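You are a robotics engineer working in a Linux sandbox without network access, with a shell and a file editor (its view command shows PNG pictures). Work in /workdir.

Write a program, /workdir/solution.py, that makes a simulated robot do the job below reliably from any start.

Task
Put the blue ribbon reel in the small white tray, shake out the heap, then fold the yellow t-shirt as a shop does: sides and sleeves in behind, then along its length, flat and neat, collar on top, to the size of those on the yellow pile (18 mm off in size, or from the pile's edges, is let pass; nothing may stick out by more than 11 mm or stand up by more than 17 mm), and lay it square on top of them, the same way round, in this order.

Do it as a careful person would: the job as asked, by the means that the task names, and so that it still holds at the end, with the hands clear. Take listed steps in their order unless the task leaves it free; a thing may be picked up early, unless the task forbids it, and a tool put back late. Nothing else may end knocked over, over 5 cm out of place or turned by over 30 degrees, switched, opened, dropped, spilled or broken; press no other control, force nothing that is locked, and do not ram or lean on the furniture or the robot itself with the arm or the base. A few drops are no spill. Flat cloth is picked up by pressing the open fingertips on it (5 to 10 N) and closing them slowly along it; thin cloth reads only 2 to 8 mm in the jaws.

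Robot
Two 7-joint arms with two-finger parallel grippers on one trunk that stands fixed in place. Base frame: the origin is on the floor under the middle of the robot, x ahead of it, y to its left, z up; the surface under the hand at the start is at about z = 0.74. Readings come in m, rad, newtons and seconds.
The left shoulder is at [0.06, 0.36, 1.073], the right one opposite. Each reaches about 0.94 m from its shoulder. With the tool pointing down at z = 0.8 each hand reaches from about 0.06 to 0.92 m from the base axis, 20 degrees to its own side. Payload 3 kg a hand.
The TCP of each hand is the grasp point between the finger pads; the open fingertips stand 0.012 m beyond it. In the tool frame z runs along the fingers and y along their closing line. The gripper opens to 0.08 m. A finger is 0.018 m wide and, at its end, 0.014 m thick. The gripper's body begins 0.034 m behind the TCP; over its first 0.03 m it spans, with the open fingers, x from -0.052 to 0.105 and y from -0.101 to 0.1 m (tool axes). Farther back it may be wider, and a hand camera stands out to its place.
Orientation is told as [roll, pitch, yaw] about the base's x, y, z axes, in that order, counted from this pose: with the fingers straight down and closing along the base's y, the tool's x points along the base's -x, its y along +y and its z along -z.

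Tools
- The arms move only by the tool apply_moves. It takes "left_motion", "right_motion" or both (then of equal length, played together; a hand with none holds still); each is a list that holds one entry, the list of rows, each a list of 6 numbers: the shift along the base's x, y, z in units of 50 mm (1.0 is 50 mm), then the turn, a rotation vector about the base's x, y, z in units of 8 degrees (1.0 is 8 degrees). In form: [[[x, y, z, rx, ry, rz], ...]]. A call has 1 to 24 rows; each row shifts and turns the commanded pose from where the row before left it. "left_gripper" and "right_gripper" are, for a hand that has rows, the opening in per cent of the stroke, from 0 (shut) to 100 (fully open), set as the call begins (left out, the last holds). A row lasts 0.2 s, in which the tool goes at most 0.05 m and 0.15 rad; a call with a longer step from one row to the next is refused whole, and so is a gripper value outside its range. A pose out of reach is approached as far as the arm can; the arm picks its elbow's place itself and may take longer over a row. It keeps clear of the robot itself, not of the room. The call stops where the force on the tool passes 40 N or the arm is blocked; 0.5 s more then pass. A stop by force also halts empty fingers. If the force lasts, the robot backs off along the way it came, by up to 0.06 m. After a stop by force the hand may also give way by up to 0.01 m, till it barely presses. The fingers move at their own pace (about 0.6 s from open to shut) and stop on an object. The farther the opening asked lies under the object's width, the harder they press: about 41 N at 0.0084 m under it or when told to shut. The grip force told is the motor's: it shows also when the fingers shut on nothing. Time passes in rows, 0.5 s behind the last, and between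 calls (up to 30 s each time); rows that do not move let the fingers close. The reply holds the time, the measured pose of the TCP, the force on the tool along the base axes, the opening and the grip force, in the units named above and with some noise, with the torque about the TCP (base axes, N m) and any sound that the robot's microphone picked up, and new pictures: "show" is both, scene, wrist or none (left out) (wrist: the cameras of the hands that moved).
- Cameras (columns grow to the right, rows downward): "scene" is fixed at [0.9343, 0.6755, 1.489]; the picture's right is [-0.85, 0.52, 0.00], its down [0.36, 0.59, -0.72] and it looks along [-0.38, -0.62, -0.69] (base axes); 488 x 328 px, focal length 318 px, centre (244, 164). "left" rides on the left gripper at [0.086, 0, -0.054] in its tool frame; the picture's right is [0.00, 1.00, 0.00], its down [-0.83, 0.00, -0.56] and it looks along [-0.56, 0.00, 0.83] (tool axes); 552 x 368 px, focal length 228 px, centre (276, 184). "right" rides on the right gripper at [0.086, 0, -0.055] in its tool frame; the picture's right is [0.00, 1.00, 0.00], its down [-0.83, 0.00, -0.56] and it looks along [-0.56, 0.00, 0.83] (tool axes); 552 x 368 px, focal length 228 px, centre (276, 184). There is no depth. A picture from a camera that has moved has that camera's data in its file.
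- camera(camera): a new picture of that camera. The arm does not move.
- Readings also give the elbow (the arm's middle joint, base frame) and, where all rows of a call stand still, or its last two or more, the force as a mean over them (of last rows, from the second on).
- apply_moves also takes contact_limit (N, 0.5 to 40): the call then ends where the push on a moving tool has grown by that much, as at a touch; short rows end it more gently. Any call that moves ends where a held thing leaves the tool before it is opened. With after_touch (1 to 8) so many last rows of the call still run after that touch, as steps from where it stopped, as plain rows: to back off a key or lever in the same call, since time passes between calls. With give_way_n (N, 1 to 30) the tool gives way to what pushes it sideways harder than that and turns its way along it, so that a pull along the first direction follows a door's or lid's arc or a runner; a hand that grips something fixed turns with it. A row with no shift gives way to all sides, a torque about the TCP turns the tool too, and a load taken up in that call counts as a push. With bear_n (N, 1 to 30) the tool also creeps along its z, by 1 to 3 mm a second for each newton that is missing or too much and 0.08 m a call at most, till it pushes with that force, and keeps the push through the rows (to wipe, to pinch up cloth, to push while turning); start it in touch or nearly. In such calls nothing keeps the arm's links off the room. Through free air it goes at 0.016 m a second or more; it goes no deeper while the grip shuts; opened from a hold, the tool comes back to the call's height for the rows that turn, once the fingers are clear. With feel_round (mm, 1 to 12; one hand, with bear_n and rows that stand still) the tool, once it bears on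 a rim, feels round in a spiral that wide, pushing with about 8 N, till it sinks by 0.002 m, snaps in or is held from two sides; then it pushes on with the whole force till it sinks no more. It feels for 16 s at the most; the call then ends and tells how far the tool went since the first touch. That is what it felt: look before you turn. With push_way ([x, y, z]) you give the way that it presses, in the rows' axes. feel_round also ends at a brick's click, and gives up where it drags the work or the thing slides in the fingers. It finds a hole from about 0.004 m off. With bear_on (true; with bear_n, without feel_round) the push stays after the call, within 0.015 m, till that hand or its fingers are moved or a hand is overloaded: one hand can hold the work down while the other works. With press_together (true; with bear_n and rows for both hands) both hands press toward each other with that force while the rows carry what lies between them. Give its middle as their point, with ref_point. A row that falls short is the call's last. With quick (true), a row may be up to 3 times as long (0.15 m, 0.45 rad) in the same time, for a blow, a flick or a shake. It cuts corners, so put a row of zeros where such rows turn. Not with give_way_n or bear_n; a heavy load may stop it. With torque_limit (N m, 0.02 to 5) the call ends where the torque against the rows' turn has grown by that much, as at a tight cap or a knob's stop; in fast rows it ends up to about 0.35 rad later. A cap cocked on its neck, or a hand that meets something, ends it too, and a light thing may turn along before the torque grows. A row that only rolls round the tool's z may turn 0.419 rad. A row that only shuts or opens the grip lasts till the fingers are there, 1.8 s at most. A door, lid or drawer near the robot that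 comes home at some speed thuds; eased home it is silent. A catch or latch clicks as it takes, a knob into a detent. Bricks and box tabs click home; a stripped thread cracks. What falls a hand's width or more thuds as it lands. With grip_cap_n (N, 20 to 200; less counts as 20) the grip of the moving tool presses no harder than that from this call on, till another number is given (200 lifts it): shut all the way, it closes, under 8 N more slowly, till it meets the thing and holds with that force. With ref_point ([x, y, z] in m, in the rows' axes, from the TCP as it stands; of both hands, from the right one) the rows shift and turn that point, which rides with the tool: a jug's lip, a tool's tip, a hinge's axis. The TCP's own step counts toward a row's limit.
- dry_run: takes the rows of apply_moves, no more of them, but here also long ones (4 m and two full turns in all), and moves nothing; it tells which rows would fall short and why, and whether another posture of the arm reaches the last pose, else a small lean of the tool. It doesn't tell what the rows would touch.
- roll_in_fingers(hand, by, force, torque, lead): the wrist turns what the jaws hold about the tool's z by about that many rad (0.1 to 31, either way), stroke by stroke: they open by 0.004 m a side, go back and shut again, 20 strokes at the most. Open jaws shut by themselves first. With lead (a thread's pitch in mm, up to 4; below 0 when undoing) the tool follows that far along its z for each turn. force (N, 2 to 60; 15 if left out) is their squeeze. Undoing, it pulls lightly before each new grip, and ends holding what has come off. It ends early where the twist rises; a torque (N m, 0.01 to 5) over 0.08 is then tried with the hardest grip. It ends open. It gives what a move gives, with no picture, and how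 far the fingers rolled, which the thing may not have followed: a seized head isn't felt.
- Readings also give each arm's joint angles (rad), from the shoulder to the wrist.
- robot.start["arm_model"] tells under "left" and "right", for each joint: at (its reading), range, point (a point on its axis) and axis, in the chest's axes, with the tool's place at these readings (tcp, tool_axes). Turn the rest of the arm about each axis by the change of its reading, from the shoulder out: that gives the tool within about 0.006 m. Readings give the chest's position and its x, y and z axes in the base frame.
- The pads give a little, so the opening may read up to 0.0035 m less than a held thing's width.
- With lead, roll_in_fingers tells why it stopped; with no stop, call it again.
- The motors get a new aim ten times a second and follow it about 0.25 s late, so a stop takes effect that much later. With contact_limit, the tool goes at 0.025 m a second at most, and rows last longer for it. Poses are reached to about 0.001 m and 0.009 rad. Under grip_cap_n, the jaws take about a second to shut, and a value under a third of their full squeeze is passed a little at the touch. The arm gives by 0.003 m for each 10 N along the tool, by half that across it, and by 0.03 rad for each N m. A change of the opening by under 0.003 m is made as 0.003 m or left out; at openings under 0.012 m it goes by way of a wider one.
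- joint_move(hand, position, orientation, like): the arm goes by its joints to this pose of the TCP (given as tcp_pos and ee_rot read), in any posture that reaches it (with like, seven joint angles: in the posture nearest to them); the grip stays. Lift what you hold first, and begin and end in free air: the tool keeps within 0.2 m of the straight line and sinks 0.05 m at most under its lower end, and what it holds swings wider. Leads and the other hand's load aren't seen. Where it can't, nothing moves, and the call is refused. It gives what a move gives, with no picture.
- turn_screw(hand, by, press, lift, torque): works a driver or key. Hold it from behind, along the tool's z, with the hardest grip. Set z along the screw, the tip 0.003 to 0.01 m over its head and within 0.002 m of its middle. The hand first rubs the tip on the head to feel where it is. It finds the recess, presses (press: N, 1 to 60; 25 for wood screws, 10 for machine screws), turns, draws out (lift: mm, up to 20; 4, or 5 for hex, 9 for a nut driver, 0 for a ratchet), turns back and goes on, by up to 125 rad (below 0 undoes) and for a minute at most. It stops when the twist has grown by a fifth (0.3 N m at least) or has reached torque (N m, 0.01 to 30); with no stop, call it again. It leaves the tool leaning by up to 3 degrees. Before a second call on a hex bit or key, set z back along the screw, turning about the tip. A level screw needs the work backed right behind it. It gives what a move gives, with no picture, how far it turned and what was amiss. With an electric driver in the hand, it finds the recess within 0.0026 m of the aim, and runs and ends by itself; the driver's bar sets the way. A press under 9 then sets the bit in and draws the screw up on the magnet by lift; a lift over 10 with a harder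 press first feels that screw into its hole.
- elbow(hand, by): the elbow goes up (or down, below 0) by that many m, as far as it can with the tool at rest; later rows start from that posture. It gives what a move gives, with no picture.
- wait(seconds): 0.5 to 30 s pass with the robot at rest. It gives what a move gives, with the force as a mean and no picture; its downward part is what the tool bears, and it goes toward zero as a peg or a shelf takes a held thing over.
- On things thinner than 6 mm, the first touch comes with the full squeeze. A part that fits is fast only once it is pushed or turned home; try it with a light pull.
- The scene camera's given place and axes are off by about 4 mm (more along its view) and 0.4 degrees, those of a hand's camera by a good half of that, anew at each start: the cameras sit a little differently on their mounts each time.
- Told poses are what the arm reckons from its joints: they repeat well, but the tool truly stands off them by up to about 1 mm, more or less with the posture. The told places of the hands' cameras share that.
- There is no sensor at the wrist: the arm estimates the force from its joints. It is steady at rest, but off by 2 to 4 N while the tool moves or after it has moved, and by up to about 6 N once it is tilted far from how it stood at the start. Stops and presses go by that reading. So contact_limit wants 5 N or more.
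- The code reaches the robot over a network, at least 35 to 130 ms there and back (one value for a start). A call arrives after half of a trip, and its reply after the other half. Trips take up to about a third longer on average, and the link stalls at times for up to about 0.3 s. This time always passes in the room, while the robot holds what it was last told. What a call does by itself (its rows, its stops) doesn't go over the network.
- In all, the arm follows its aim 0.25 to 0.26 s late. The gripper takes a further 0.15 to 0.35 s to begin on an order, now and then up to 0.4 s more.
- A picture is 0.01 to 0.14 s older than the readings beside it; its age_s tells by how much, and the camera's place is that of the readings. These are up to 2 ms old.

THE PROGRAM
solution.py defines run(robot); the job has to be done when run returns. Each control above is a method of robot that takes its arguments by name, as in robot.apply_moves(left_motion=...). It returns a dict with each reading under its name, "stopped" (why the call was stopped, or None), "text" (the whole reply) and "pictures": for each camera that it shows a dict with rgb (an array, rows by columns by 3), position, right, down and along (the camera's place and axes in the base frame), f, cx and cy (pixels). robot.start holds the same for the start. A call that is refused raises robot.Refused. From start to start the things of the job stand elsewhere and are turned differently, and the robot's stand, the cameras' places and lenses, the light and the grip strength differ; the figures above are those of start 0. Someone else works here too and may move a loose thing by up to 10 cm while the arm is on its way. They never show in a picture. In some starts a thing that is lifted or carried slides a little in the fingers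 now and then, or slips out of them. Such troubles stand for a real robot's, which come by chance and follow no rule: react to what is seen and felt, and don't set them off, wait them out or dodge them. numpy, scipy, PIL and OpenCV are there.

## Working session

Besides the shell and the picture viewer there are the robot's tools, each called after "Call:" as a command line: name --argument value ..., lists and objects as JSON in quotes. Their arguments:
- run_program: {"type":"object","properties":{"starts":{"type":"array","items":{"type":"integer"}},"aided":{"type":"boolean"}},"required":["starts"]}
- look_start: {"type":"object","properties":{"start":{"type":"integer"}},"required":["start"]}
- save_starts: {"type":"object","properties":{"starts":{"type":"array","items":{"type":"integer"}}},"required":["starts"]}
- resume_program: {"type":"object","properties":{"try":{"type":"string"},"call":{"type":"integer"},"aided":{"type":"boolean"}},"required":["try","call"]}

Start 0 reads:
time: 0.0
left_tcp_pos: [0.5136, 0.3499, 1.0697]
left_ee_rot: [0.0, 0.0, 0.0]
left_ft_force: [0.0, 0.0, 0.0]
left_torque: [0.0, 0.0, 0.0]
left_finger_gap: 0.08
left_finger_force: 0.1
left_joint angles: [0.016, -0.278, 0.007, 2.377, 0.002, 1.04, 0.021]
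left_elbow: [0.0531, 0.3601, 1.4001]
right_tcp_pos: [0.5504, -0.1903, 1.0523]
right_ee_rot: [0.0, 0.0, 0.0]
right_ft_force: [0.0, 0.0, 0.0]
right_torque: [0.0, 0.0, 0.0]
right_finger_gap: 0.08
right_finger_force: 0.0
right_joint angles: [0.248, -0.065, 0.084, 2.196, 0.007, 1.011, 0.328]
right_elbow: [0.118, -0.3379, 1.3939]
chest position: [0.0002, 0.0002, 1.0728]
chest axes: [[1.0, 0.0004, 0.0], [-0.0004, 1.0, 0.0], [0.0, 0.0, 1.0]]
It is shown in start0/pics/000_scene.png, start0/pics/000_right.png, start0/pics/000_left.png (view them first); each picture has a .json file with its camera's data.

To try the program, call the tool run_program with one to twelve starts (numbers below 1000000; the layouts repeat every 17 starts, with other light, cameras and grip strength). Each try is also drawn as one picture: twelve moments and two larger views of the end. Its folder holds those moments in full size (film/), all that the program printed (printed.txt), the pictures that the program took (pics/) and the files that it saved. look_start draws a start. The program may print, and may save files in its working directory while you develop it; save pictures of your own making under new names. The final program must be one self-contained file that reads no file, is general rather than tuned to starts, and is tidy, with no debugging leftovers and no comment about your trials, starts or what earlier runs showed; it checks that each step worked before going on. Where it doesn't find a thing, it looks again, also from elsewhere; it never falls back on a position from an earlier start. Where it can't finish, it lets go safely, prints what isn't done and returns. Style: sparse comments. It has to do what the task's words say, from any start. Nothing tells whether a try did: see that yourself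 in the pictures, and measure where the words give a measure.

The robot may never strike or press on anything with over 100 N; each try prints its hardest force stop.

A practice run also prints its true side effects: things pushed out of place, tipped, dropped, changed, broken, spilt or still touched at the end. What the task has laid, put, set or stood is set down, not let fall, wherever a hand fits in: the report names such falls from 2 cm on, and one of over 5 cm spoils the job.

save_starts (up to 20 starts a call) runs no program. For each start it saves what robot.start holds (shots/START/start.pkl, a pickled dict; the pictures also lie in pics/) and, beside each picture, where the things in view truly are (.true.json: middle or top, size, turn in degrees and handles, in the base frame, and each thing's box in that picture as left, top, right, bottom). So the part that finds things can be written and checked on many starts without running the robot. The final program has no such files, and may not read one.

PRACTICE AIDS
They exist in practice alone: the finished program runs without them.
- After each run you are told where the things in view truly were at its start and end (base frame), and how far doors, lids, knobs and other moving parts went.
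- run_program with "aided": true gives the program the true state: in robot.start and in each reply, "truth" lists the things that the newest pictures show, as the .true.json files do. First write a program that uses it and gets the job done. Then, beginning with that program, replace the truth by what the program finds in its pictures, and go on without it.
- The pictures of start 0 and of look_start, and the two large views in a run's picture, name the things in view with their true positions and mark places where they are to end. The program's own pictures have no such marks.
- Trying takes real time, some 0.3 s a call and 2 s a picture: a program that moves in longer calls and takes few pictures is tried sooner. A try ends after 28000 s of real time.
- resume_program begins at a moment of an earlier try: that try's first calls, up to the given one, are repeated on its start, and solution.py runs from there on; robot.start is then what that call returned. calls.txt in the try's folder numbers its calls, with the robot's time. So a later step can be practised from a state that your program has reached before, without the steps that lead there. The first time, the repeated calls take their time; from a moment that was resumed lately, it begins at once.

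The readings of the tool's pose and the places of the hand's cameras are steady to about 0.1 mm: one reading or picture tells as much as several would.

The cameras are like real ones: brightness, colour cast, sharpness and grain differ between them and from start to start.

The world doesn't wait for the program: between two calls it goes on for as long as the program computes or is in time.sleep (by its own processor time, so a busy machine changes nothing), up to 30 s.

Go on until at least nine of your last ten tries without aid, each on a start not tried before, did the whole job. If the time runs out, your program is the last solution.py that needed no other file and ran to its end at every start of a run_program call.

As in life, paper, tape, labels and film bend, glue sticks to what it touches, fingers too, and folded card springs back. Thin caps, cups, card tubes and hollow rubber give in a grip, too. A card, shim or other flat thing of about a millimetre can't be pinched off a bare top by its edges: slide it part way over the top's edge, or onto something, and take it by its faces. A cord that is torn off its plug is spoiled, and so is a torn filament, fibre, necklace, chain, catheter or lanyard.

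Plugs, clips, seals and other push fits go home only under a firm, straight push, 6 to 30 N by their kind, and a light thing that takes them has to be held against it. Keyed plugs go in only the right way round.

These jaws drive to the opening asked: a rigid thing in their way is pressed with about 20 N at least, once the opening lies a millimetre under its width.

```bash
cd /workdir; ls -laR . | head -50; cat start0/pics/*.json; nproc; free -g; python3 -c "import numpy, scipy, cv2, PIL; print(numpy.__version__, scipy.__version__, cv2.__version__, PIL.__version__)"; python3 --version; pip list 2>/dev/null
```

```text
.:
total 16
drwxr-xr-x  4 agent agent 4096 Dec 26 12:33 .
drwxr-xr-x 22 root  root  4096 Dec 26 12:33 ..
drwxr-xr-x  2 agent agent 4096 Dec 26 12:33 pics
drwxr-xr-x  3 agent agent 4096 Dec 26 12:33 start0

./pics:
total 8
drwxr-xr-x 2 agent agent 4096 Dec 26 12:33 .
drwxr-xr-x 4 agent agent 4096 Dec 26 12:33 ..

./start0:
total 12
drwxr-xr-x 3 agent agent 4096 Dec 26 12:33 .
drwxr-xr-x 4 agent agent 4096 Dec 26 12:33 ..
drwxr-xr-x 2 agent agent 4096 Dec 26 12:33 pics

./start0/pics:
total 844
drwxr-xr-x 2 agent agent   4096 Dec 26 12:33 .
drwxr-xr-x 3 agent agent   4096 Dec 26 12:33 ..
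-rw-r--r-- 1 agent agent    195 Jan  1  1970 000_left.json
-rw-r--r-- 1 agent agent 284786 Jan  1  1970 000_left.png
-rw-r--r-- 1 agent agent    195 Jan  1  1970 000_right.json
-rw-r--r-- 1 agent agent 279770 Jan  1  1970 000_right.png
-rw-r--r-- 1 agent agent    196 Jan  1  1970 000_scene.json
-rw-r--r-- 1 agent agent 272789 Jan  1  1970 000_scene.png
{"position": [0.4278, 0.3506, 1.1249], "right": [0.0002, 1.0, 0.0017], "down": [0.8266, -0.0011, 0.5627], "along": [0.5627, 0.0013, -0.8266], "f": 227.6, "cx": 276.0, "cy": 184.0, "age_s": 0.018}{"position": [0.4651, -0.1908, 1.1071], "right": [0.0006, 1.0, 0.0009], "down": [0.8264, -0.001, 0.5631], "along": [0.5631, 0.0004, -0.8264], "f": 227.6, "cx": 276.0, "cy": 184.0, "age_s": 0.024}{"position": [0.9343, 0.6755, 1.489], "right": [-0.852, 0.5235, 0.0], "down": [0.3615, 0.5885, -0.7232], "along": [-0.3786, -0.6162, -0.6907], "f": 318.0, "cx": 244.0, "cy": 164.0, "age_s": 0.119}2
               total        used        free      shared  buff/cache   available
Mem:               3           0           3           0           0           3
Swap:              0           0           0
2.3.5 1.16.1 4.12.0 12.3.0
Python 3.13.15
```

View /workdir/start0/pics/000_scene.png

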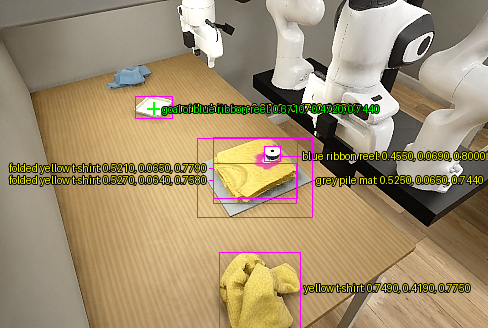

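View /workdir/start0/pics/000_right.png

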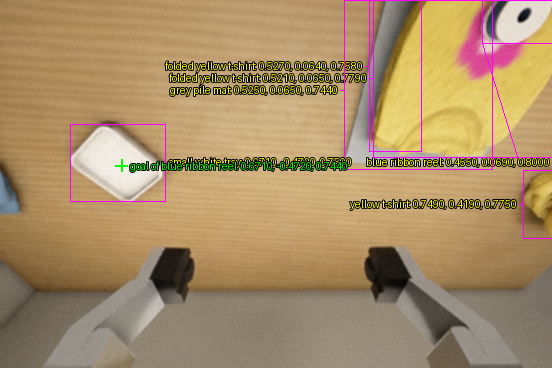

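View /workdir/start0/pics/000_left.png

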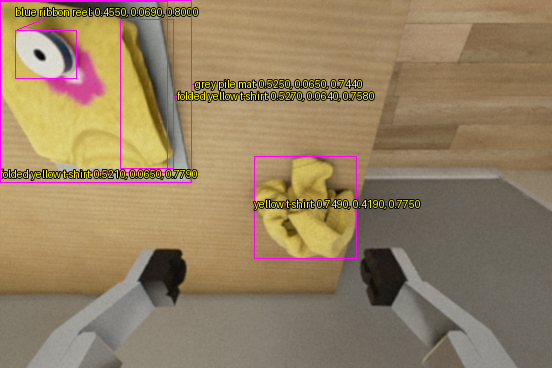

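Call:
save_starts --starts '[0,1,2,3,4,5,6,7,8,9,10,11,12,13,14,15,16]'

```text
shots/0: start.pkl, pics/000_scene.true.json, pics/000_right.true.json, pics/000_left.true.json
shots/1: start.pkl, pics/000_scene.true.json, pics/000_right.true.json, pics/000_left.true.json
shots/2: start.pkl, pics/000_scene.true.json, pics/000_right.true.json, pics/000_left.true.json
shots/3: start.pkl, pics/000_scene.true.json, pics/000_right.true.json, pics/000_left.true.json
shots/4: start.pkl, pics/000_scene.true.json, pics/000_right.true.json, pics/000_left.true.json
shots/5: start.pkl, pics/000_scene.true.json, pics/000_right.true.json, pics/000_left.true.json
shots/6: start.pkl, pics/000_scene.true.json, pics/000_right.true.json, pics/000_left.true.json
shots/7: start.pkl, pics/000_scene.true.json, pics/000_right.true.json, pics/000_left.true.json
shots/8: start.pkl, pics/000_scene.true.json, pics/000_right.true.json, pics/000_left.true.json
shots/9: start.pkl, pics/000_scene.true.json, pics/000_right.true.json, pics/000_left.true.json
shots/10: start.pkl, pics/000_scene.true.json, pics/000_right.true.json, pics/000_left.true.json
shots/11: start.pkl, pics/000_scene.true.json, pics/000_right.true.json, pics/000_left.true.json
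shots/12: start.pkl, pics/000_scene.true.json, pics/000_right.true.json, pics/000_left.true.json
shots/13: start.pkl, pics/000_scene.true.json, pics/000_right.true.json, pics/000_left.true.json
shots/14: start.pkl, pics/000_scene.true.json, pics/000_right.true.json, pics/000_left.true.json
shots/15: start.pkl, pics/000_scene.true.json, pics/000_right.true.json, pics/000_left.true.json
shots/16: start.pkl, pics/000_scene.true.json, pics/000_right.true.json, pics/000_left.true.json
```

```bash
cd /workdir; ls shots/0/pics; cat shots/0/pics/000_scene.true.json; python3 -c "
import pickle
d=pickle.load(open('shots/0/start.pkl','rb'))
for k,v in d.items():
    if k=='pictures':
        for c,p in v.items(): print(c,{a:(b if a!='rgb' else b.shape) for a,b in p.items()})
    else: print(k,v)
"
python3 -c "
from PIL import Image
import pickle
W=Image.new('RGB',(488*3,328*3))
for j in range(2):
  W=Image.new('RGB',(488*3,328*3))
  for i in range(9):
    s=j*9+i
    if s>16: break
    d=pickle.load(open(f'shots/{s}/start.pkl','rb'))
    W.paste(Image.fromarray(d['pictures']['scene']['rgb']),(488*(i%3),328*(i//3)))
  W.save(f'/tmp/m{j}.png')
"
```

```text
000_left.json
000_left.png
000_left.true.json
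000_right.json
000_right.png
000_right.true.json
000_scene.json
000_scene.png
000_scene.true.json
{"time_s": 0.0, "things": [{"name": "blue ribbon reel", "centre": [0.455, 0.069, 0.8], "size": [0.05, 0.05, 0.022], "yaw": -93.0, "tilt": 0, "foot_top_z": [0.789, 0.811], "box": [264, 146, 280, 161]}, {"name": "small white tray", "top": [0.671, -0.472, 0.744], "size": [0.11, 0.11], "yaw": -53.0}, {"name": "yellow t-shirt", "centre": [0.749, 0.419, 0.775], "corners": [[0.626, 0.41, 0.745], [0.712, 0.307, 0.743], [0.836, 0.456, 0.8], [0.756, 0.516, 0.772]], "top_z": 0.843, "own_corners": [[0.81, 0.44, 0.741], [0.756, 0.396, 0.741], [0.645, 0.437, 0.742], [0.727, 0.46, 0.741]], "lies_open": 0.17, "neck": [0.734, 0.441, 0.817], "box": [219, 252, 300, 328]}, {"name": "folded yellow t-shirt", "centre": [0.521, 0.065, 0.779], "size": [0.215, 0.244, 0.021], "yaw": -93.0, "tilt": 0, "foot_top_z": [0.769, 0.789], "box": [213, 137, 297, 198]}, {"name": "folded yellow t-shirt", "centre": [0.527, 0.064, 0.758], "size": [0.215, 0.244, 0.021], "yaw": -94.0, "tilt": 0, "foot_top_z": [0.746, 0.77], "box": [213, 163, 296, 203]}, {"name": "grey pile mat", "centre": [0.525, 0.065, 0.744], "size": [0.25, 0.3, 0.008], "yaw": -93.0, "tilt": 0, "foot_top_z": [0.74, 0.748], "box": [197, 138, 312, 217]}, {"name": "small white tray", "centre": [0.671, -0.472, 0.75], "size": [0.12, 0.12, 0.02], "yaw": -53.0, "tilt": 0, "foot_top_z": [0.74, 0.76], "box": [135, 96, 172, 118]}]}stopped None
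text time: 0.0
left_tcp_pos: [0.5136, 0.3499, 1.0697]
left_ee_rot: [0.0, 0.0, 0.0]
left_ft_force: [0.0, 0.0, 0.0]
left_torque: [0.0, 0.0, 0.0]
left_finger_gap: 0.08
left_finger_force: 0.1
left_joint angles: [0.016, -0.278, 0.007, 2.377, 0.002, 1.04, 0.021]
left_elbow: [0.0531, 0.3601, 1.4001]
right_tcp_pos: [0.5504, -0.1903, 1.0523]
right_ee_rot: [0.0, 0.0, 0.0]
right_ft_force: [0.0, 0.0, 0.0]
right_torque: [0.0, 0.0, 0.0]
right_finger_gap: 0.08
right_finger_force: 0.0
right_joint angles: [0.248, -0.065, 0.084, 2.196, 0.007, 1.011, 0.328]
right_elbow: [0.118, -0.3379, 1.3939]
chest position: [0.0002, 0.0002, 1.0728]
chest axes: [[1.0, 0.0004, 0.0], [-0.0004, 1.0, 0.0], [0.0, 0.0, 1.0]]
time 0.0
left_tcp_pos [0.5136, 0.3499, 1.0697]
left_ee_rot [0.0, 0.0, 0.0]
left_ft_force [0.0, 0.0, 0.0]
left_torque [0.0, 0.0, 0.0]
left_finger_gap 0.08
left_finger_force 0.1
left_joint angles [0.016, -0.278, 0.007, 2.377, 0.002, 1.04, 0.021]
left_elbow [0.0531, 0.3601, 1.4001]
right_tcp_pos [0.5504, -0.1903, 1.0523]
right_ee_rot [0.0, 0.0, 0.0]
right_ft_force [0.0, 0.0, 0.0]
right_torque [0.0, 0.0, 0.0]
right_finger_gap 0.08
right_finger_force 0.0
right_joint angles [0.248, -0.065, 0.084, 2.196, 0.007, 1.011, 0.328]
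right_elbow [0.118, -0.3379, 1.3939]
chest position [0.0002, 0.0002, 1.0728]
chest axes [[1.0, 0.0004, 0.0], [-0.0004, 1.0, 0.0], [0.0, 0.0, 1.0]]
scene {'position': array([0.9343, 0.6755, 1.489 ]), 'right': array([-0.852 ,  0.5235,  0.    ]), 'down': array([ 0.3615,  0.5885, -0.7232]), 'along': array([-0.3786, -0.6162, -0.6907]), 'f': 318.0, 'cx': 244.0, 'cy': 164.0, 'age_s': 0.119, 'rgb': (328, 488, 3)}
right {'position': array([ 0.4651, -0.1908,  1.1071]), 'right': array([6.e-04, 1.e+00, 9.e-04]), 'down': array([ 0.8264, -0.001 ,  0.5631]), 'along': array([ 5.631e-01,  4.000e-04, -8.264e-01]), 'f': 227.6, 'cx': 276.0, 'cy': 184.0, 'age_s': 0.024, 'rgb': (368, 552, 3)}
left {'position': array([0.4278, 0.3506, 1.1249]), 'right': array([2.0e-04, 1.0e+00, 1.7e-03]), 'down': array([ 0.8266, -0.0011,  0.5627]), 'along': array([ 0.5627,  0.0013, -0.8266]), 'f': 227.6, 'cx': 276.0, 'cy': 184.0, 'age_s': 0.018, 'rgb': (368, 552, 3)}
arm_model {'left': {'at': [0.01623, -0.27698, 0.00628, 2.37784, 0.00192, 1.04057, 0.02164], 'range': [[-2.86234, 2.86234], [-1.72788, 1.72788], [-2.86234, 2.86234], [0.10472, 3.03687], [-2.86234, 2.86234], [-0.57596, 3.12414], [-3.64774, 2.07694]], 'point': [[0.06, 0.36, 0.0], [0.06, 0.36, 0.0], [-0.0264, 0.3614, 0.304], [0.0529, 0.3596, 0.3265], [0.4259, 0.3515, 0.2036], [0.4259, 0.3515, 0.2036], [0.5139, 0.3497, 0.0966]], 'axis': [[0.0, 0.0, -1.0], [0.0162, 0.9999, 0.0], [0.2734, -0.0044, -0.9619], [0.0222, 0.9998, 0.0017], [-0.8626, 0.0183, 0.5055], [0.0213, 0.9998, 0.0001], [-0.0002, -0.0001, 1.0]], 'slides': [False, False, False, False, False, False, False], 'tcp': [0.5139, 0.3497, -0.0034], 'tool_axes': [[-1.0, -0.0004, -0.0002], [-0.0004, 1.0, 0.0001], [0.0002, 0.0001, -1.0]]}, 'right': {'at': [0.24731, -0.06475, 0.08412, 2.19615, 0.00611, 1.0102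, 0.32777], 'range': [[-2.86234, 2.86234], [-1.72788, 1.72788], [-2.86234, 2.86234], [0.10472, 3.03687], [-2.86234, 2.86234], [-0.57596, 3.12414], [-3.64774, 2.07694]], 'point': [[0.06, -0.36, 0.0], [0.06, -0.36, 0.0], [0.0402, -0.365, 0.3153], [0.118, -0.3382, 0.3207], [0.4672, -0.2189, 0.1863], [0.4672, -0.2189, 0.1863], [0.5505, -0.1906, 0.0793]], 'axis': [[0.0, 0.0, 1.0], [-0.2447, 0.9696, 0.0], [-0.0628, -0.0159, 0.9979], [-0.3252, 0.9456, -0.0054], [0.8018, 0.2726, -0.5318], [-0.3221, 0.9467, -0.0003], [-0.0001, -0.0003, -1.0]], 'slides': [False, False, False, False, False, False, False], 'tcp': [0.5505, -0.1906, -0.0207], 'tool_axes': [[-1.0, -0.0001, 0.0001], [-0.0001, 1.0, -0.0003], [-0.0001, -0.0003, -1.0]]}}
```

View /tmp/m0.png

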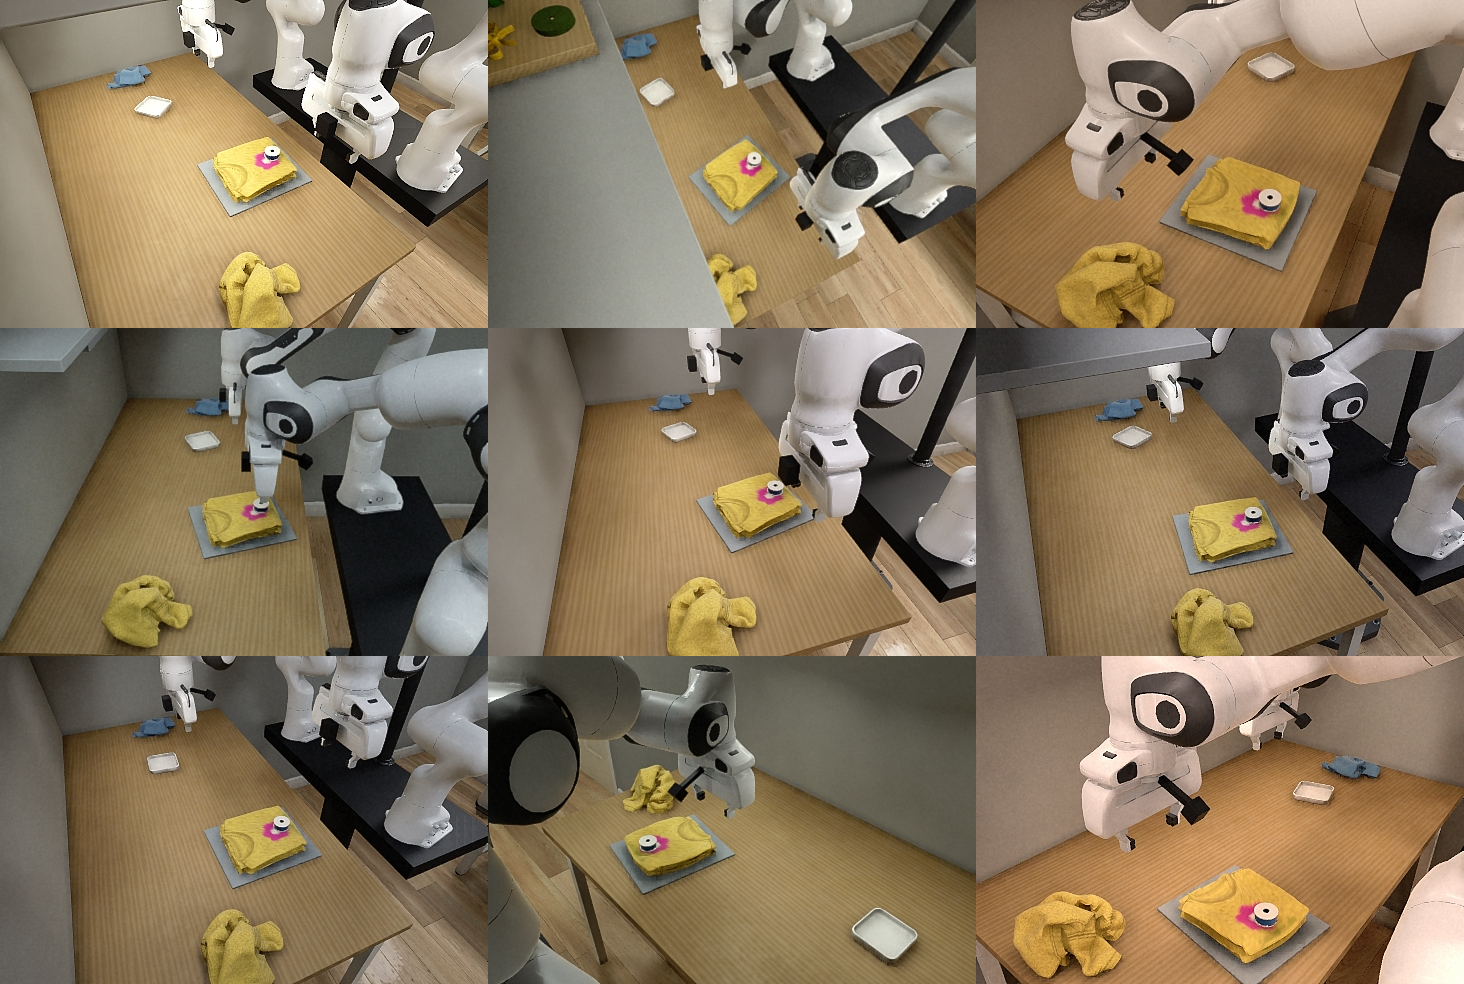

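View /tmp/m1.png

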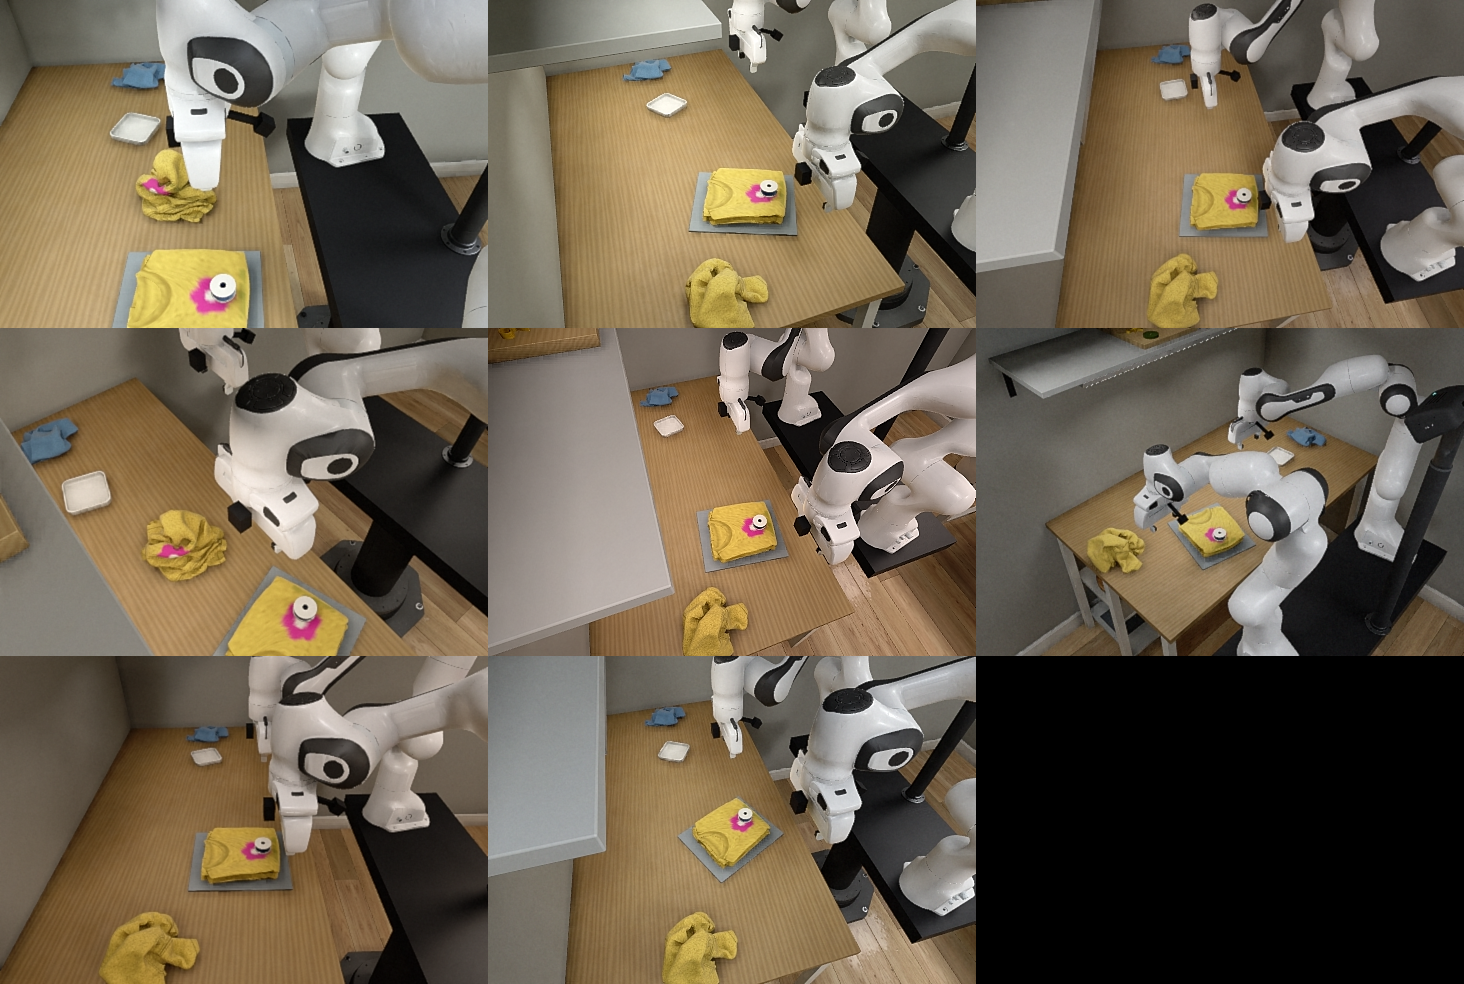

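```bash
cd /workdir; python3 -c "
import json,pickle
for s in range(17):
    d=pickle.load(open(f'shots/{s}/start.pkl','rb'))
    print('==',s,'L',d['left_tcp_pos'],'R',d['right_tcp_pos'],'chest',d['chest position'],'cam',d['pictures']['scene']['position'],d['pictures']['scene']['f'],d['pictures']['left']['f'],d['pictures']['left']['rgb'].shape)
    seen={}
    for c in ['scene','left','right']:
        for t in json.load(open(f'shots/{s}/pics/000_{c}.true.json'))['things']:
            k=(t['name'],str(t.get('centre')))
            if k in seen or 'centre' not in t: continue
            seen[k]=1
            print('  ',t['name'],t['centre'],t.get('size'),t.get('yaw'),t.get('foot_top_z'),t.get('top_z'))
"

```

```text
== 0 L [0.5136, 0.3499, 1.0697] R [0.5504, -0.1903, 1.0523] chest [0.0002, 0.0002, 1.0728] cam [0.9343 0.6755 1.489 ] 318.0 227.6 (368, 552, 3)
   blue ribbon reel [0.455, 0.069, 0.8] [0.05, 0.05, 0.022] -93.0 [0.789, 0.811] None
   yellow t-shirt [0.749, 0.419, 0.775] None None None 0.843
   folded yellow t-shirt [0.521, 0.065, 0.779] [0.215, 0.244, 0.021] -93.0 [0.769, 0.789] None
   folded yellow t-shirt [0.527, 0.064, 0.758] [0.215, 0.244, 0.021] -94.0 [0.746, 0.77] None
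   grey pile mat [0.525, 0.065, 0.744] [0.25, 0.3, 0.008] -93.0 [0.74, 0.748] None
   small white tray [0.671, -0.472, 0.75] [0.12, 0.12, 0.02] -53.0 [0.74, 0.76] None
== 1 L [0.5426, 0.3485, 1.05] R [0.5475, -0.2035, 1.0454] chest [-0.0002, 0.0001, 1.073] cam [0.8097 0.453  1.742 ] 293.5 227.6 (368, 552, 3)
   blue ribbon reel [0.514, 0.015, 0.8] [0.05, 0.05, 0.022] -76.0 [0.789, 0.811] None
   yellow t-shirt [0.808, 0.372, 0.775] None None None 0.843
   folded yellow t-shirt [0.578, 0.032, 0.779] [0.215, 0.244, 0.021] -75.0 [0.769, 0.789] None
   folded yellow t-shirt [0.586, 0.041, 0.758] [0.215, 0.244, 0.021] -76.0 [0.746, 0.77] None
   grey pile mat [0.582, 0.033, 0.744] [0.25, 0.3, 0.008] -76.0 [0.74, 0.748] None
== 2 L [0.5594, 0.3894, 1.0452] R [0.6251, -0.1014, 1.0552] chest [-0.0, 0.0001, 1.0729] cam [0.196  0.7713 1.5647] 450.6 227.6 (368, 552, 3)
   blue ribbon reel [0.41, 0.139, 0.8] [0.05, 0.05, 0.022] -88.0 [0.789, 0.811] None
   yellow t-shirt [0.602, 0.465, 0.775] None None None 0.843
   folded yellow t-shirt [0.476, 0.141, 0.779] [0.215, 0.244, 0.021] -87.0 [0.769, 0.789] None
   folded yellow t-shirt [0.485, 0.145, 0.758] [0.215, 0.244, 0.021] -89.0 [0.746, 0.77] None
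   grey pile mat [0.48, 0.142, 0.744] [0.25, 0.3, 0.008] -88.0 [0.74, 0.748] None
== 3 L [0.4076, 0.0511, 1.0874] R [0.489, -0.44, 1.0215] chest [-0.0, 0.0001, 1.0732] cam [0.437  0.9112 1.7101] 450.6 227.6 (368, 552, 3)
   blue ribbon reel [0.402, -0.228, 0.8] [0.05, 0.05, 0.022] -72.0 [0.789, 0.811] None
   yellow t-shirt [0.707, 0.171, 0.775] None None None 0.843
   folded yellow t-shirt [0.465, -0.207, 0.779] [0.215, 0.244, 0.021] -71.0 [0.769, 0.789] None
   folded yellow t-shirt [0.472, -0.199, 0.758] [0.215, 0.244, 0.021] -73.0 [0.746, 0.77] None
   grey pile mat [0.468, -0.206, 0.744] [0.25, 0.3, 0.008] -72.0 [0.74, 0.748] None
   small white tray [0.639, -0.71, 0.75] [0.12, 0.12, 0.02] -63.0 [0.74, 0.76] None
== 4 L [0.5561, 0.4128, 1.064] R [0.6117, -0.148, 1.0672] chest [0.0, -0.0001, 1.0731] cam [0.7977 0.7937 1.4306] 324.0 227.6 (368, 552, 3)
   blue ribbon reel [0.458, 0.072, 0.8] [0.05, 0.05, 0.022] -78.0 [0.789, 0.811] None
   yellow t-shirt [0.758, 0.426, 0.775] None None None 0.843
   folded yellow t-shirt [0.523, 0.085, 0.779] [0.215, 0.244, 0.021] -77.0 [0.769, 0.789] None
   folded yellow t-shirt [0.531, 0.095, 0.758] [0.215, 0.244, 0.021] -79.0 [0.746, 0.77] None
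   grey pile mat [0.526, 0.087, 0.744] [0.25, 0.3, 0.008] -78.0 [0.74, 0.748] None
== 5 L [0.4735, 0.3061, 1.0271] R [0.6443, -0.1221, 1.0487] chest [-0.0, 0.0001, 1.0729] cam [0.961  1.0255 1.6487] 450.6 227.6 (368, 552, 3)
   blue ribbon reel [0.486, 0.138, 0.8] [0.05, 0.05, 0.022] -97.0 [0.789, 0.811] None
   yellow t-shirt [0.742, 0.422, 0.775] None None None 0.843
   folded yellow t-shirt [0.552, 0.129, 0.779] [0.215, 0.244, 0.021] -97.0 [0.769, 0.789] None
   folded yellow t-shirt [0.558, 0.125, 0.758] [0.215, 0.244, 0.021] -98.0 [0.746, 0.77] None
   grey pile mat [0.556, 0.129, 0.744] [0.25, 0.3, 0.008] -97.0 [0.74, 0.748] None
== 6 L [0.4065, 0.3291, 1.1047] R [0.6585, -0.1063, 1.034] chest [0.0, 0.0001, 1.0731] cam [0.8708 0.8248 1.4863] 316.0 227.6 (368, 552, 3)
   blue ribbon reel [0.467, 0.222, 0.8] [0.05, 0.05, 0.022] -90.0 [0.789, 0.811] None
   yellow t-shirt [0.745, 0.526, 0.775] None None None 0.843
   folded yellow t-shirt [0.533, 0.222, 0.779] [0.215, 0.244, 0.021] -89.0 [0.769, 0.789] None
   small white tray [0.715, -0.345, 0.75] [0.12, 0.12, 0.02] -95.0 [0.74, 0.76] None
   folded yellow t-shirt [0.539, 0.224, 0.758] [0.215, 0.244, 0.021] -90.0 [0.746, 0.77] None
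   grey pile mat [0.537, 0.222, 0.744] [0.25, 0.3, 0.008] -90.0 [0.74, 0.748] None
== 7 L [0.5602, 0.2507, 1.1004] R [0.527, -0.1831, 1.0682] chest [-0.0001, -0.0, 1.0729] cam [ 0.034  -0.7539  1.5637] 420.5 227.6 (368, 552, 3)
   blue ribbon reel [0.514, 0.095, 0.8] [0.05, 0.05, 0.022] -100.0 [0.789, 0.811] None
   yellow t-shirt [0.722, 0.375, 0.775] None None None 0.843
   folded yellow t-shirt [0.579, 0.083, 0.779] [0.215, 0.244, 0.021] -99.0 [0.769, 0.789] None
   folded yellow t-shirt [0.585, 0.076, 0.758] [0.215, 0.244, 0.021] -101.0 [0.746, 0.77] None
   grey pile mat [0.583, 0.083, 0.744] [0.25, 0.3, 0.008] -100.0 [0.74, 0.748] None
== 8 L [0.4787, 0.4134, 1.0826] R [0.6127, -0.1088, 1.0454] chest [0.0, 0.0002, 1.073] cam [0.0301 0.7935 1.444 ] 450.6 227.6 (368, 552, 3)
   blue ribbon reel [0.399, 0.192, 0.8] [0.05, 0.05, 0.022] -99.0 [0.789, 0.811] None
   yellow t-shirt [0.701, 0.466, 0.775] None None None 0.843
   folded yellow t-shirt [0.465, 0.182, 0.779] [0.215, 0.244, 0.021] -98.0 [0.769, 0.789] None
   folded yellow t-shirt [0.471, 0.176, 0.758] [0.215, 0.244, 0.021] -100.0 [0.746, 0.77] None
   grey pile mat [0.469, 0.182, 0.744] [0.25, 0.3, 0.008] -99.0 [0.74, 0.748] None
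== 9 L [0.4075, 0.0491, 1.088] R [0.4366, -0.495, 1.0445] chest [0.0, 0.0, 1.073] cam [0.388  0.5477 1.5484] 421.8 227.6 (368, 552, 3)
   blue ribbon reel [0.393, 0.111, 0.8] [0.05, 0.05, 0.022] -94.0 [0.789, 0.811] None
   yellow t-shirt [0.504, -0.203, 0.776] None None None 0.872
   folded yellow t-shirt [0.459, 0.105, 0.779] [0.215, 0.244, 0.021] -94.0 [0.769, 0.789] None
   grey pile mat [0.463, 0.105, 0.744] [0.25, 0.3, 0.008] -94.0 [0.74, 0.748] None
   small white tray [0.628, -0.473, 0.75] [0.12, 0.12, 0.02] -113.0 [0.74, 0.76] None
   blue linen napkin [0.627, -0.76, 0.76] None None None 0.799
== 10 L [0.5602, 0.2999, 1.0075] R [0.5201, -0.2293, 1.0628] chest [-0.0001, -0.0, 1.0731] cam [0.9779 0.9171 1.674 ] 450.6 227.6 (368, 552, 3)
   blue ribbon reel [0.557, 0.052, 0.8] [0.05, 0.05, 0.022] -113.0 [0.789, 0.811] None
   yellow t-shirt [0.794, 0.329, 0.775] None None None 0.843
   folded yellow t-shirt [0.618, 0.026, 0.779] [0.215, 0.244, 0.021] -112.0 [0.769, 0.789] None
   folded yellow t-shirt [0.624, 0.027, 0.758] [0.215, 0.244, 0.021] -114.0 [0.746, 0.77] None
   grey pile mat [0.621, 0.025, 0.744] [0.25, 0.3, 0.008] -113.0 [0.74, 0.748] None
== 11 L [0.5097, 0.272, 1.0216] R [0.6202, -0.1799, 1.0141] chest [-0.0001, 0.0001, 1.0732] cam [0.7044 0.5677 1.6836] 290.9 227.6 (368, 552, 3)
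   blue ribbon reel [0.542, 0.105, 0.8] [0.05, 0.05, 0.022] -100.0 [0.789, 0.811] None
   yellow t-shirt [0.794, 0.368, 0.775] None None None 0.843
   folded yellow t-shirt [0.607, 0.093, 0.779] [0.215, 0.244, 0.021] -99.0 [0.769, 0.789] None
   folded yellow t-shirt [0.613, 0.086, 0.758] [0.215, 0.244, 0.021] -100.0 [0.746, 0.77] None
   grey pile mat [0.611, 0.093, 0.744] [0.25, 0.3, 0.008] -100.0 [0.74, 0.748] None
== 12 L [0.6096, -0.0138, 1.0945] R [0.4332, -0.3824, 1.0896] chest [-0.0001, 0.0, 1.0729] cam [0.8719 0.2724 1.6969] 423.3 227.6 (368, 552, 3)
   blue ribbon reel [0.543, 0.075, 0.8] [0.05, 0.05, 0.022] -71.0 [0.789, 0.811] None
   yellow t-shirt [0.654, -0.253, 0.776] None None None 0.872
   folded yellow t-shirt [0.606, 0.095, 0.779] [0.215, 0.244, 0.021] -71.0 [0.769, 0.789] None
   folded yellow t-shirt [0.613, 0.103, 0.758] [0.215, 0.244, 0.021] -72.0 [0.746, 0.77] None
   grey pile mat [0.61, 0.097, 0.744] [0.25, 0.3, 0.008] -71.0 [0.74, 0.748] None
== 13 L [0.4438, 0.41, 1.0498] R [0.4798, -0.0747, 1.0332] chest [0.0, -0.0001, 1.0729] cam [0.74   0.6604 1.6768] 281.1 227.6 (368, 552, 3)
   blue ribbon reel [0.48, 0.21, 0.8] [0.05, 0.05, 0.022] -98.0 [0.789, 0.811] None
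   yellow t-shirt [0.746, 0.473, 0.775] None None None 0.843
   folded yellow t-shirt [0.546, 0.201, 0.779] [0.215, 0.244, 0.021] -97.0 [0.769, 0.789] None
   folded yellow t-shirt [0.552, 0.196, 0.758] [0.215, 0.244, 0.021] -98.0 [0.746, 0.77] None
   grey pile mat [0.55, 0.201, 0.744] [0.25, 0.3, 0.008] -98.0 [0.74, 0.748] None
== 14 L [0.4815, 0.3653, 1.05] R [0.5318, -0.1082, 1.1116] chest [-0.0001, 0.0, 1.0731] cam [-0.3846  1.0101  2.0669] 450.6 227.6 (368, 552, 3)
   blue ribbon reel [0.478, 0.109, 0.8] [0.05, 0.05, 0.022] -105.0 [0.789, 0.811] None
   yellow t-shirt [0.734, 0.428, 0.775] None None None 0.843
   folded yellow t-shirt [0.542, 0.092, 0.779] [0.215, 0.244, 0.021] -104.0 [0.769, 0.789] None
   folded yellow t-shirt [0.548, 0.087, 0.758] [0.215, 0.244, 0.021] -105.0 [0.746, 0.77] None
   grey pile mat [0.546, 0.091, 0.744] [0.25, 0.3, 0.008] -105.0 [0.74, 0.748] None
== 15 L [0.4805, 0.0662, 1.0444] R [0.5035, -0.3591, 1.0124] chest [0.0, 0.0, 1.0731] cam [0.5784 0.5981 1.5196] 343.0 227.6 (368, 552, 3)
   blue ribbon reel [0.511, -0.152, 0.8] [0.05, 0.05, 0.022] -91.0 [0.789, 0.811] None
   yellow t-shirt [0.806, 0.17, 0.775] None None None 0.843
   folded yellow t-shirt [0.577, -0.153, 0.779] [0.215, 0.244, 0.021] -90.0 [0.769, 0.789] None
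   folded yellow t-shirt [0.583, -0.151, 0.758] [0.215, 0.244, 0.021] -91.0 [0.746, 0.77] None
   grey pile mat [0.581, -0.152, 0.744] [0.25, 0.3, 0.008] -91.0 [0.74, 0.748] None
== 16 L [0.4794, 0.2498, 1.106] R [0.5598, -0.1708, 1.0133] chest [-0.0, 0.0, 1.0731] cam [0.7605 0.613  1.6287] 297.9 227.6 (368, 552, 3)
   blue ribbon reel [0.537, -0.034, 0.8] [0.05, 0.05, 0.022] -64.0 [0.789, 0.811] None
   yellow t-shirt [0.8, 0.366, 0.775] None None None 0.843
   folded yellow t-shirt [0.596, -0.005, 0.779] [0.215, 0.244, 0.021] -63.0 [0.769, 0.789] None
   folded yellow t-shirt [0.602, -0.001, 0.758] [0.215, 0.244, 0.021] -65.0 [0.746, 0.77] None
   grey pile mat [0.599, -0.003, 0.744] [0.25, 0.3, 0.008] -64.0 [0.74, 0.748] None
```

```bash
mkdir -p /workdir/dev; cd /workdir; cat > dev/util.py <<'EOF'
import numpy as np, cv2, pickle, json
def project(p, P):
    P=np.asarray(P,float); d=P-np.asarray(p['position'])
    z=d@np.asarray(p['along'])
    return np.stack([p['cx']+p['f']*(d@np.asarray(p['right']))/z, p['cy']+p['f']*(d@np.asarray(p['down']))/z],-1), z
def ortho(p,z=0.74,x=(0.2,1.2),y=(-1.1,0.8),res=0.002):
    xs=np.arange(x[1],x[0],-res); ys=np.arange(y[1],y[0],-res)
    X,Y=np.meshgrid(xs,ys,indexing='ij')
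    uv,d=project(p,np.stack([X,Y,np.full_like(X,z)],-1))
    uv[d<0.01]=-100
    return cv2.remap(p['rgb'],(uv[...,0]-.5).astype('f4'),(uv[...,1]-.5).astype('f4'),cv2.INTER_LINEAR)
def grid(im,x,y,res,step=0.1):
    im=im.copy()
    for v in np.arange(np.ceil(x[0]/step)*step,x[1],step):
        r=int((x[1]-v)/res); cv2.line(im,(0,r),(12,r),(255,0,0),1); cv2.putText(im,'%.1f'%v,(14,r+4),0,0.4,(255,0,0))
        for w in np.arange(np.ceil(y[0]/step)*step,y[1],step):
            cv2.circle(im,(int((y[1]-w)/res),r),1,(255,0,0),-1)
    for v in np.arange(np.ceil(y[0]/step)*step,y[1],step):
        c=int((y[1]-v)/res); cv2.putText(im,'%.1f'%v,(c-12,12),0,0.4,(255,0,0))
    return im
def loadpic(path):
    p=json.load(open(path.replace('.png','.json')))
    p={k:np.array(v) if isinstance(v,list) else v for k,v in p.items()}
    p['rgb']=cv2.imread(path)[...,::-1].copy()
    return p
def save(path,im): cv2.imwrite(path,im[...,::-1] if im.ndim==3 else im)
EOF
python3 -c "
import sys; sys.path.insert(0,'dev')
from util import *
rows=[]
x=(0.2,1.2);y=(-1.2,0.8);res=0.003
for s in [0,3,9,14,15,2]:
    d=pickle.load(open(f'shots/{s}/start.pkl','rb'))
    a=[ortho(d['pictures'][c],x=x,y=y,res=res) for c in ['scene','left','right']]
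    m=a[0].copy()
    m[a[0].sum(-1)==0]=a[1][a[0].sum(-1)==0]
    k=m.sum(-1)==0; m[k]=a[2][k]
    rows.append(grid(m,x,y,res))
save('/tmp/a.png',np.vstack([np.hstack(rows[i:i+2]) for i in (0,2,4)]))
"
```

```text
(no output)
```

View /tmp/a.png

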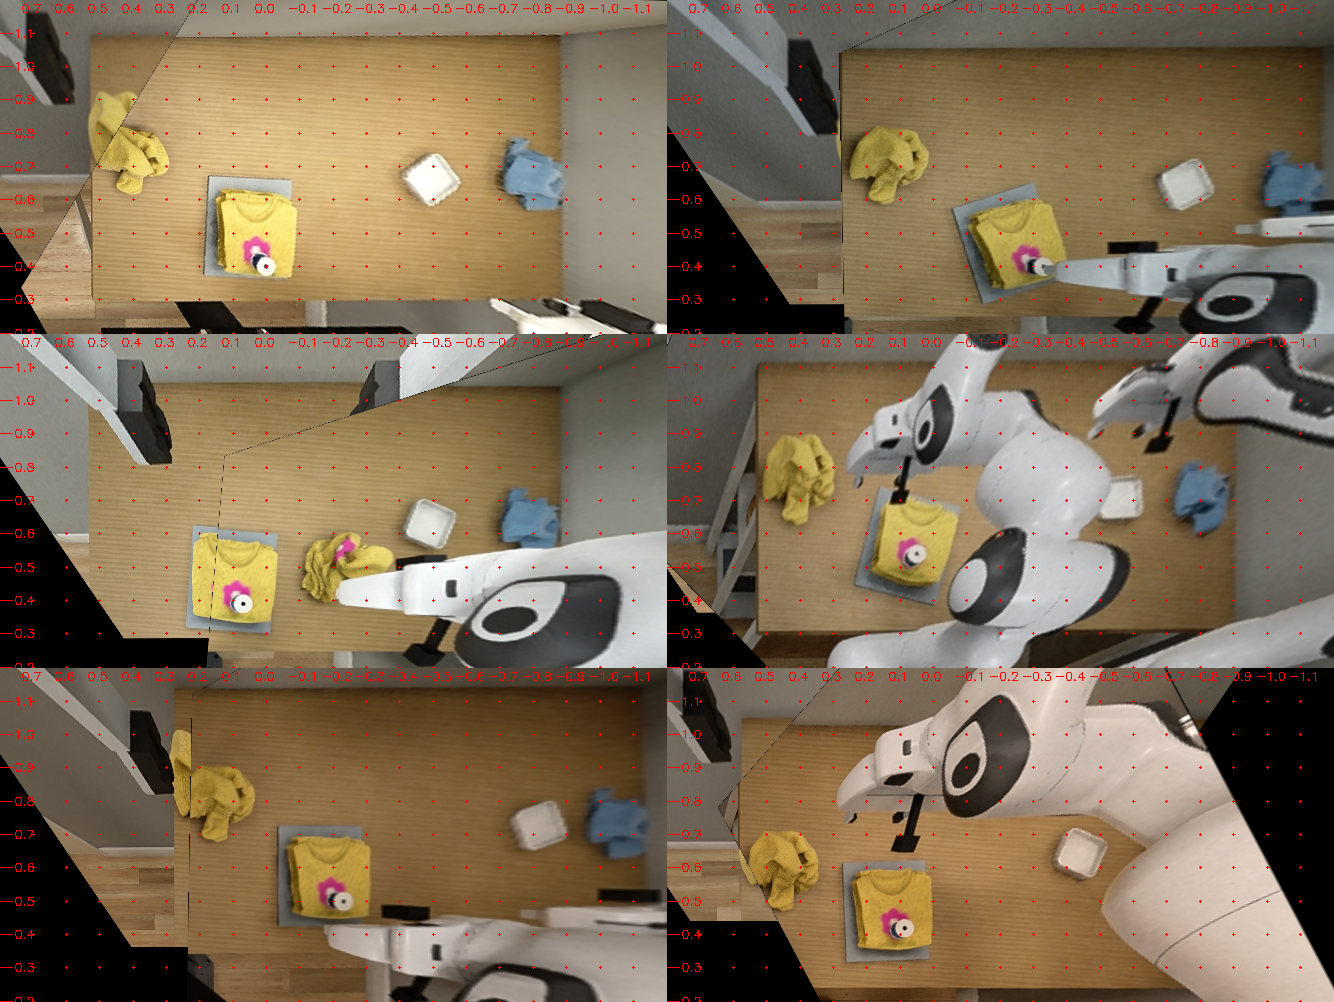

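```bash
cd /workdir; cat > dev/lib0.py <<'EOF'
import numpy as np, cv2, time, json, os
from scipy.spatial.transform import Rotation as Rot
HANDS=('left','right')
def rpy(r=0,p=0,y=0): return Rot.from_euler('xyz',[r,p,y],degrees=True)
class Bot:
    def __init__(s,robot):
        s.r=robot; s.last=robot.start; s.n=0
    def pos(s,h): return np.array(s.last[h+'_tcp_pos'])
    def rot(s,h): return Rot.from_euler('xyz',s.last[h+'_ee_rot'])
    def rows(s,rows,grip=None,**kw):
        n=max(len(v) for v in rows.values())
        for i in range(0,n,24):
            a=dict(kw)
            for h,v in rows.items():
                v=np.array(v,float)[i:i+24]
                a[h+'_motion']=[np.hstack([v[:,:3]/0.05,v[:,3:]/np.radians(8)]).tolist()]
                if grip and h in grip: a[h+'_gripper']=float(grip[h])
            s.last=s.r.apply_moves(**a)
            if s.last['stopped']:
                print('STOP',s.last['stopped']); break
        return s.last
    def go(s,step=0.045,grip=None,hold=0,**tg):
        kw={k:tg.pop(k) for k in list(tg) if k not in HANDS}
        d={}
        for h,t in tg.items():
            p,R=t
            dp=np.zeros(3) if p is None else np.array(p)-s.pos(h)
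            dr=np.zeros(3) if R is None else (R*s.rot(h).inv()).as_rotvec()
            d[h]=np.r_[dp,dr]
        n=max(1,*[int(np.ceil(max(np.linalg.norm(v[:3])/step,np.linalg.norm(v[3:])/0.14))) for v in d.values()])
        return s.rows({h:[v/n]*n+[np.zeros(6)]*hold for h,v in d.items()},grip,**kw)
    def grip(s,**g):
        return s.rows({h:[np.zeros(6)] for h in g},g)
    def cam(s,c):
        r=s.r.camera(camera=c); s.last=r
        return r['pictures'][c]
    def say(s,t=''):
        l=s.last
        print(t,'t=%.1f'%l['time'],*['%s %s rot %s F %s gap %.4f'%(h[0],l[h+'_tcp_pos'],np.round(np.degrees(l[h+'_ee_rot'])),l[h+'_ft_force'],l[h+'_finger_gap']) for h in HANDS],sep=' | ')
    def shirt(s):
        for t in s.last.get('truth',[]) or []:
            if isinstance(t,dict) and t.get('name')=='yellow t-shirt': return t
EOF
cat dev/lib0.py > solution.py; cat >> solution.py <<'EOF'
def run(robot):
    print(os.getcwd(), os.listdir('.'), os.path.exists('/workdir/dev/util.py'))
    b=Bot(robot); t0=time.time()
    print(json.dumps(robot.start['truth']))
    b.go(left=([0.55,0.3,1.25],rpy(0,25,0)),right=([0.55,-0.3,1.25],rpy(0,25,0))); b.say('look')
    print(b.last['text'])
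    b.cam('left'); b.cam('right'); print(time.time()-t0)
    print(json.dumps(b.last['truth']))
    b.go(left=([0.74,0.42,0.9],rpy()))
    b.go(left=([0.74,0.42,0.79],rpy())); b.say('down')
    b.grip(left=0); b.say('shut')
    b.go(left=([0.74,0.42,1.3],rpy())); b.say('up')
    b.go(left=([0.65,0.0,1.35],rpy()),right=([0.45,-0.45,1.1],rpy(50,0,0))); b.say('mid')
    b.cam('scene'); b.cam('right'); print(json.dumps(b.last['truth']))
    print(time.time()-t0)
EOF
```

```text
(no output)
```

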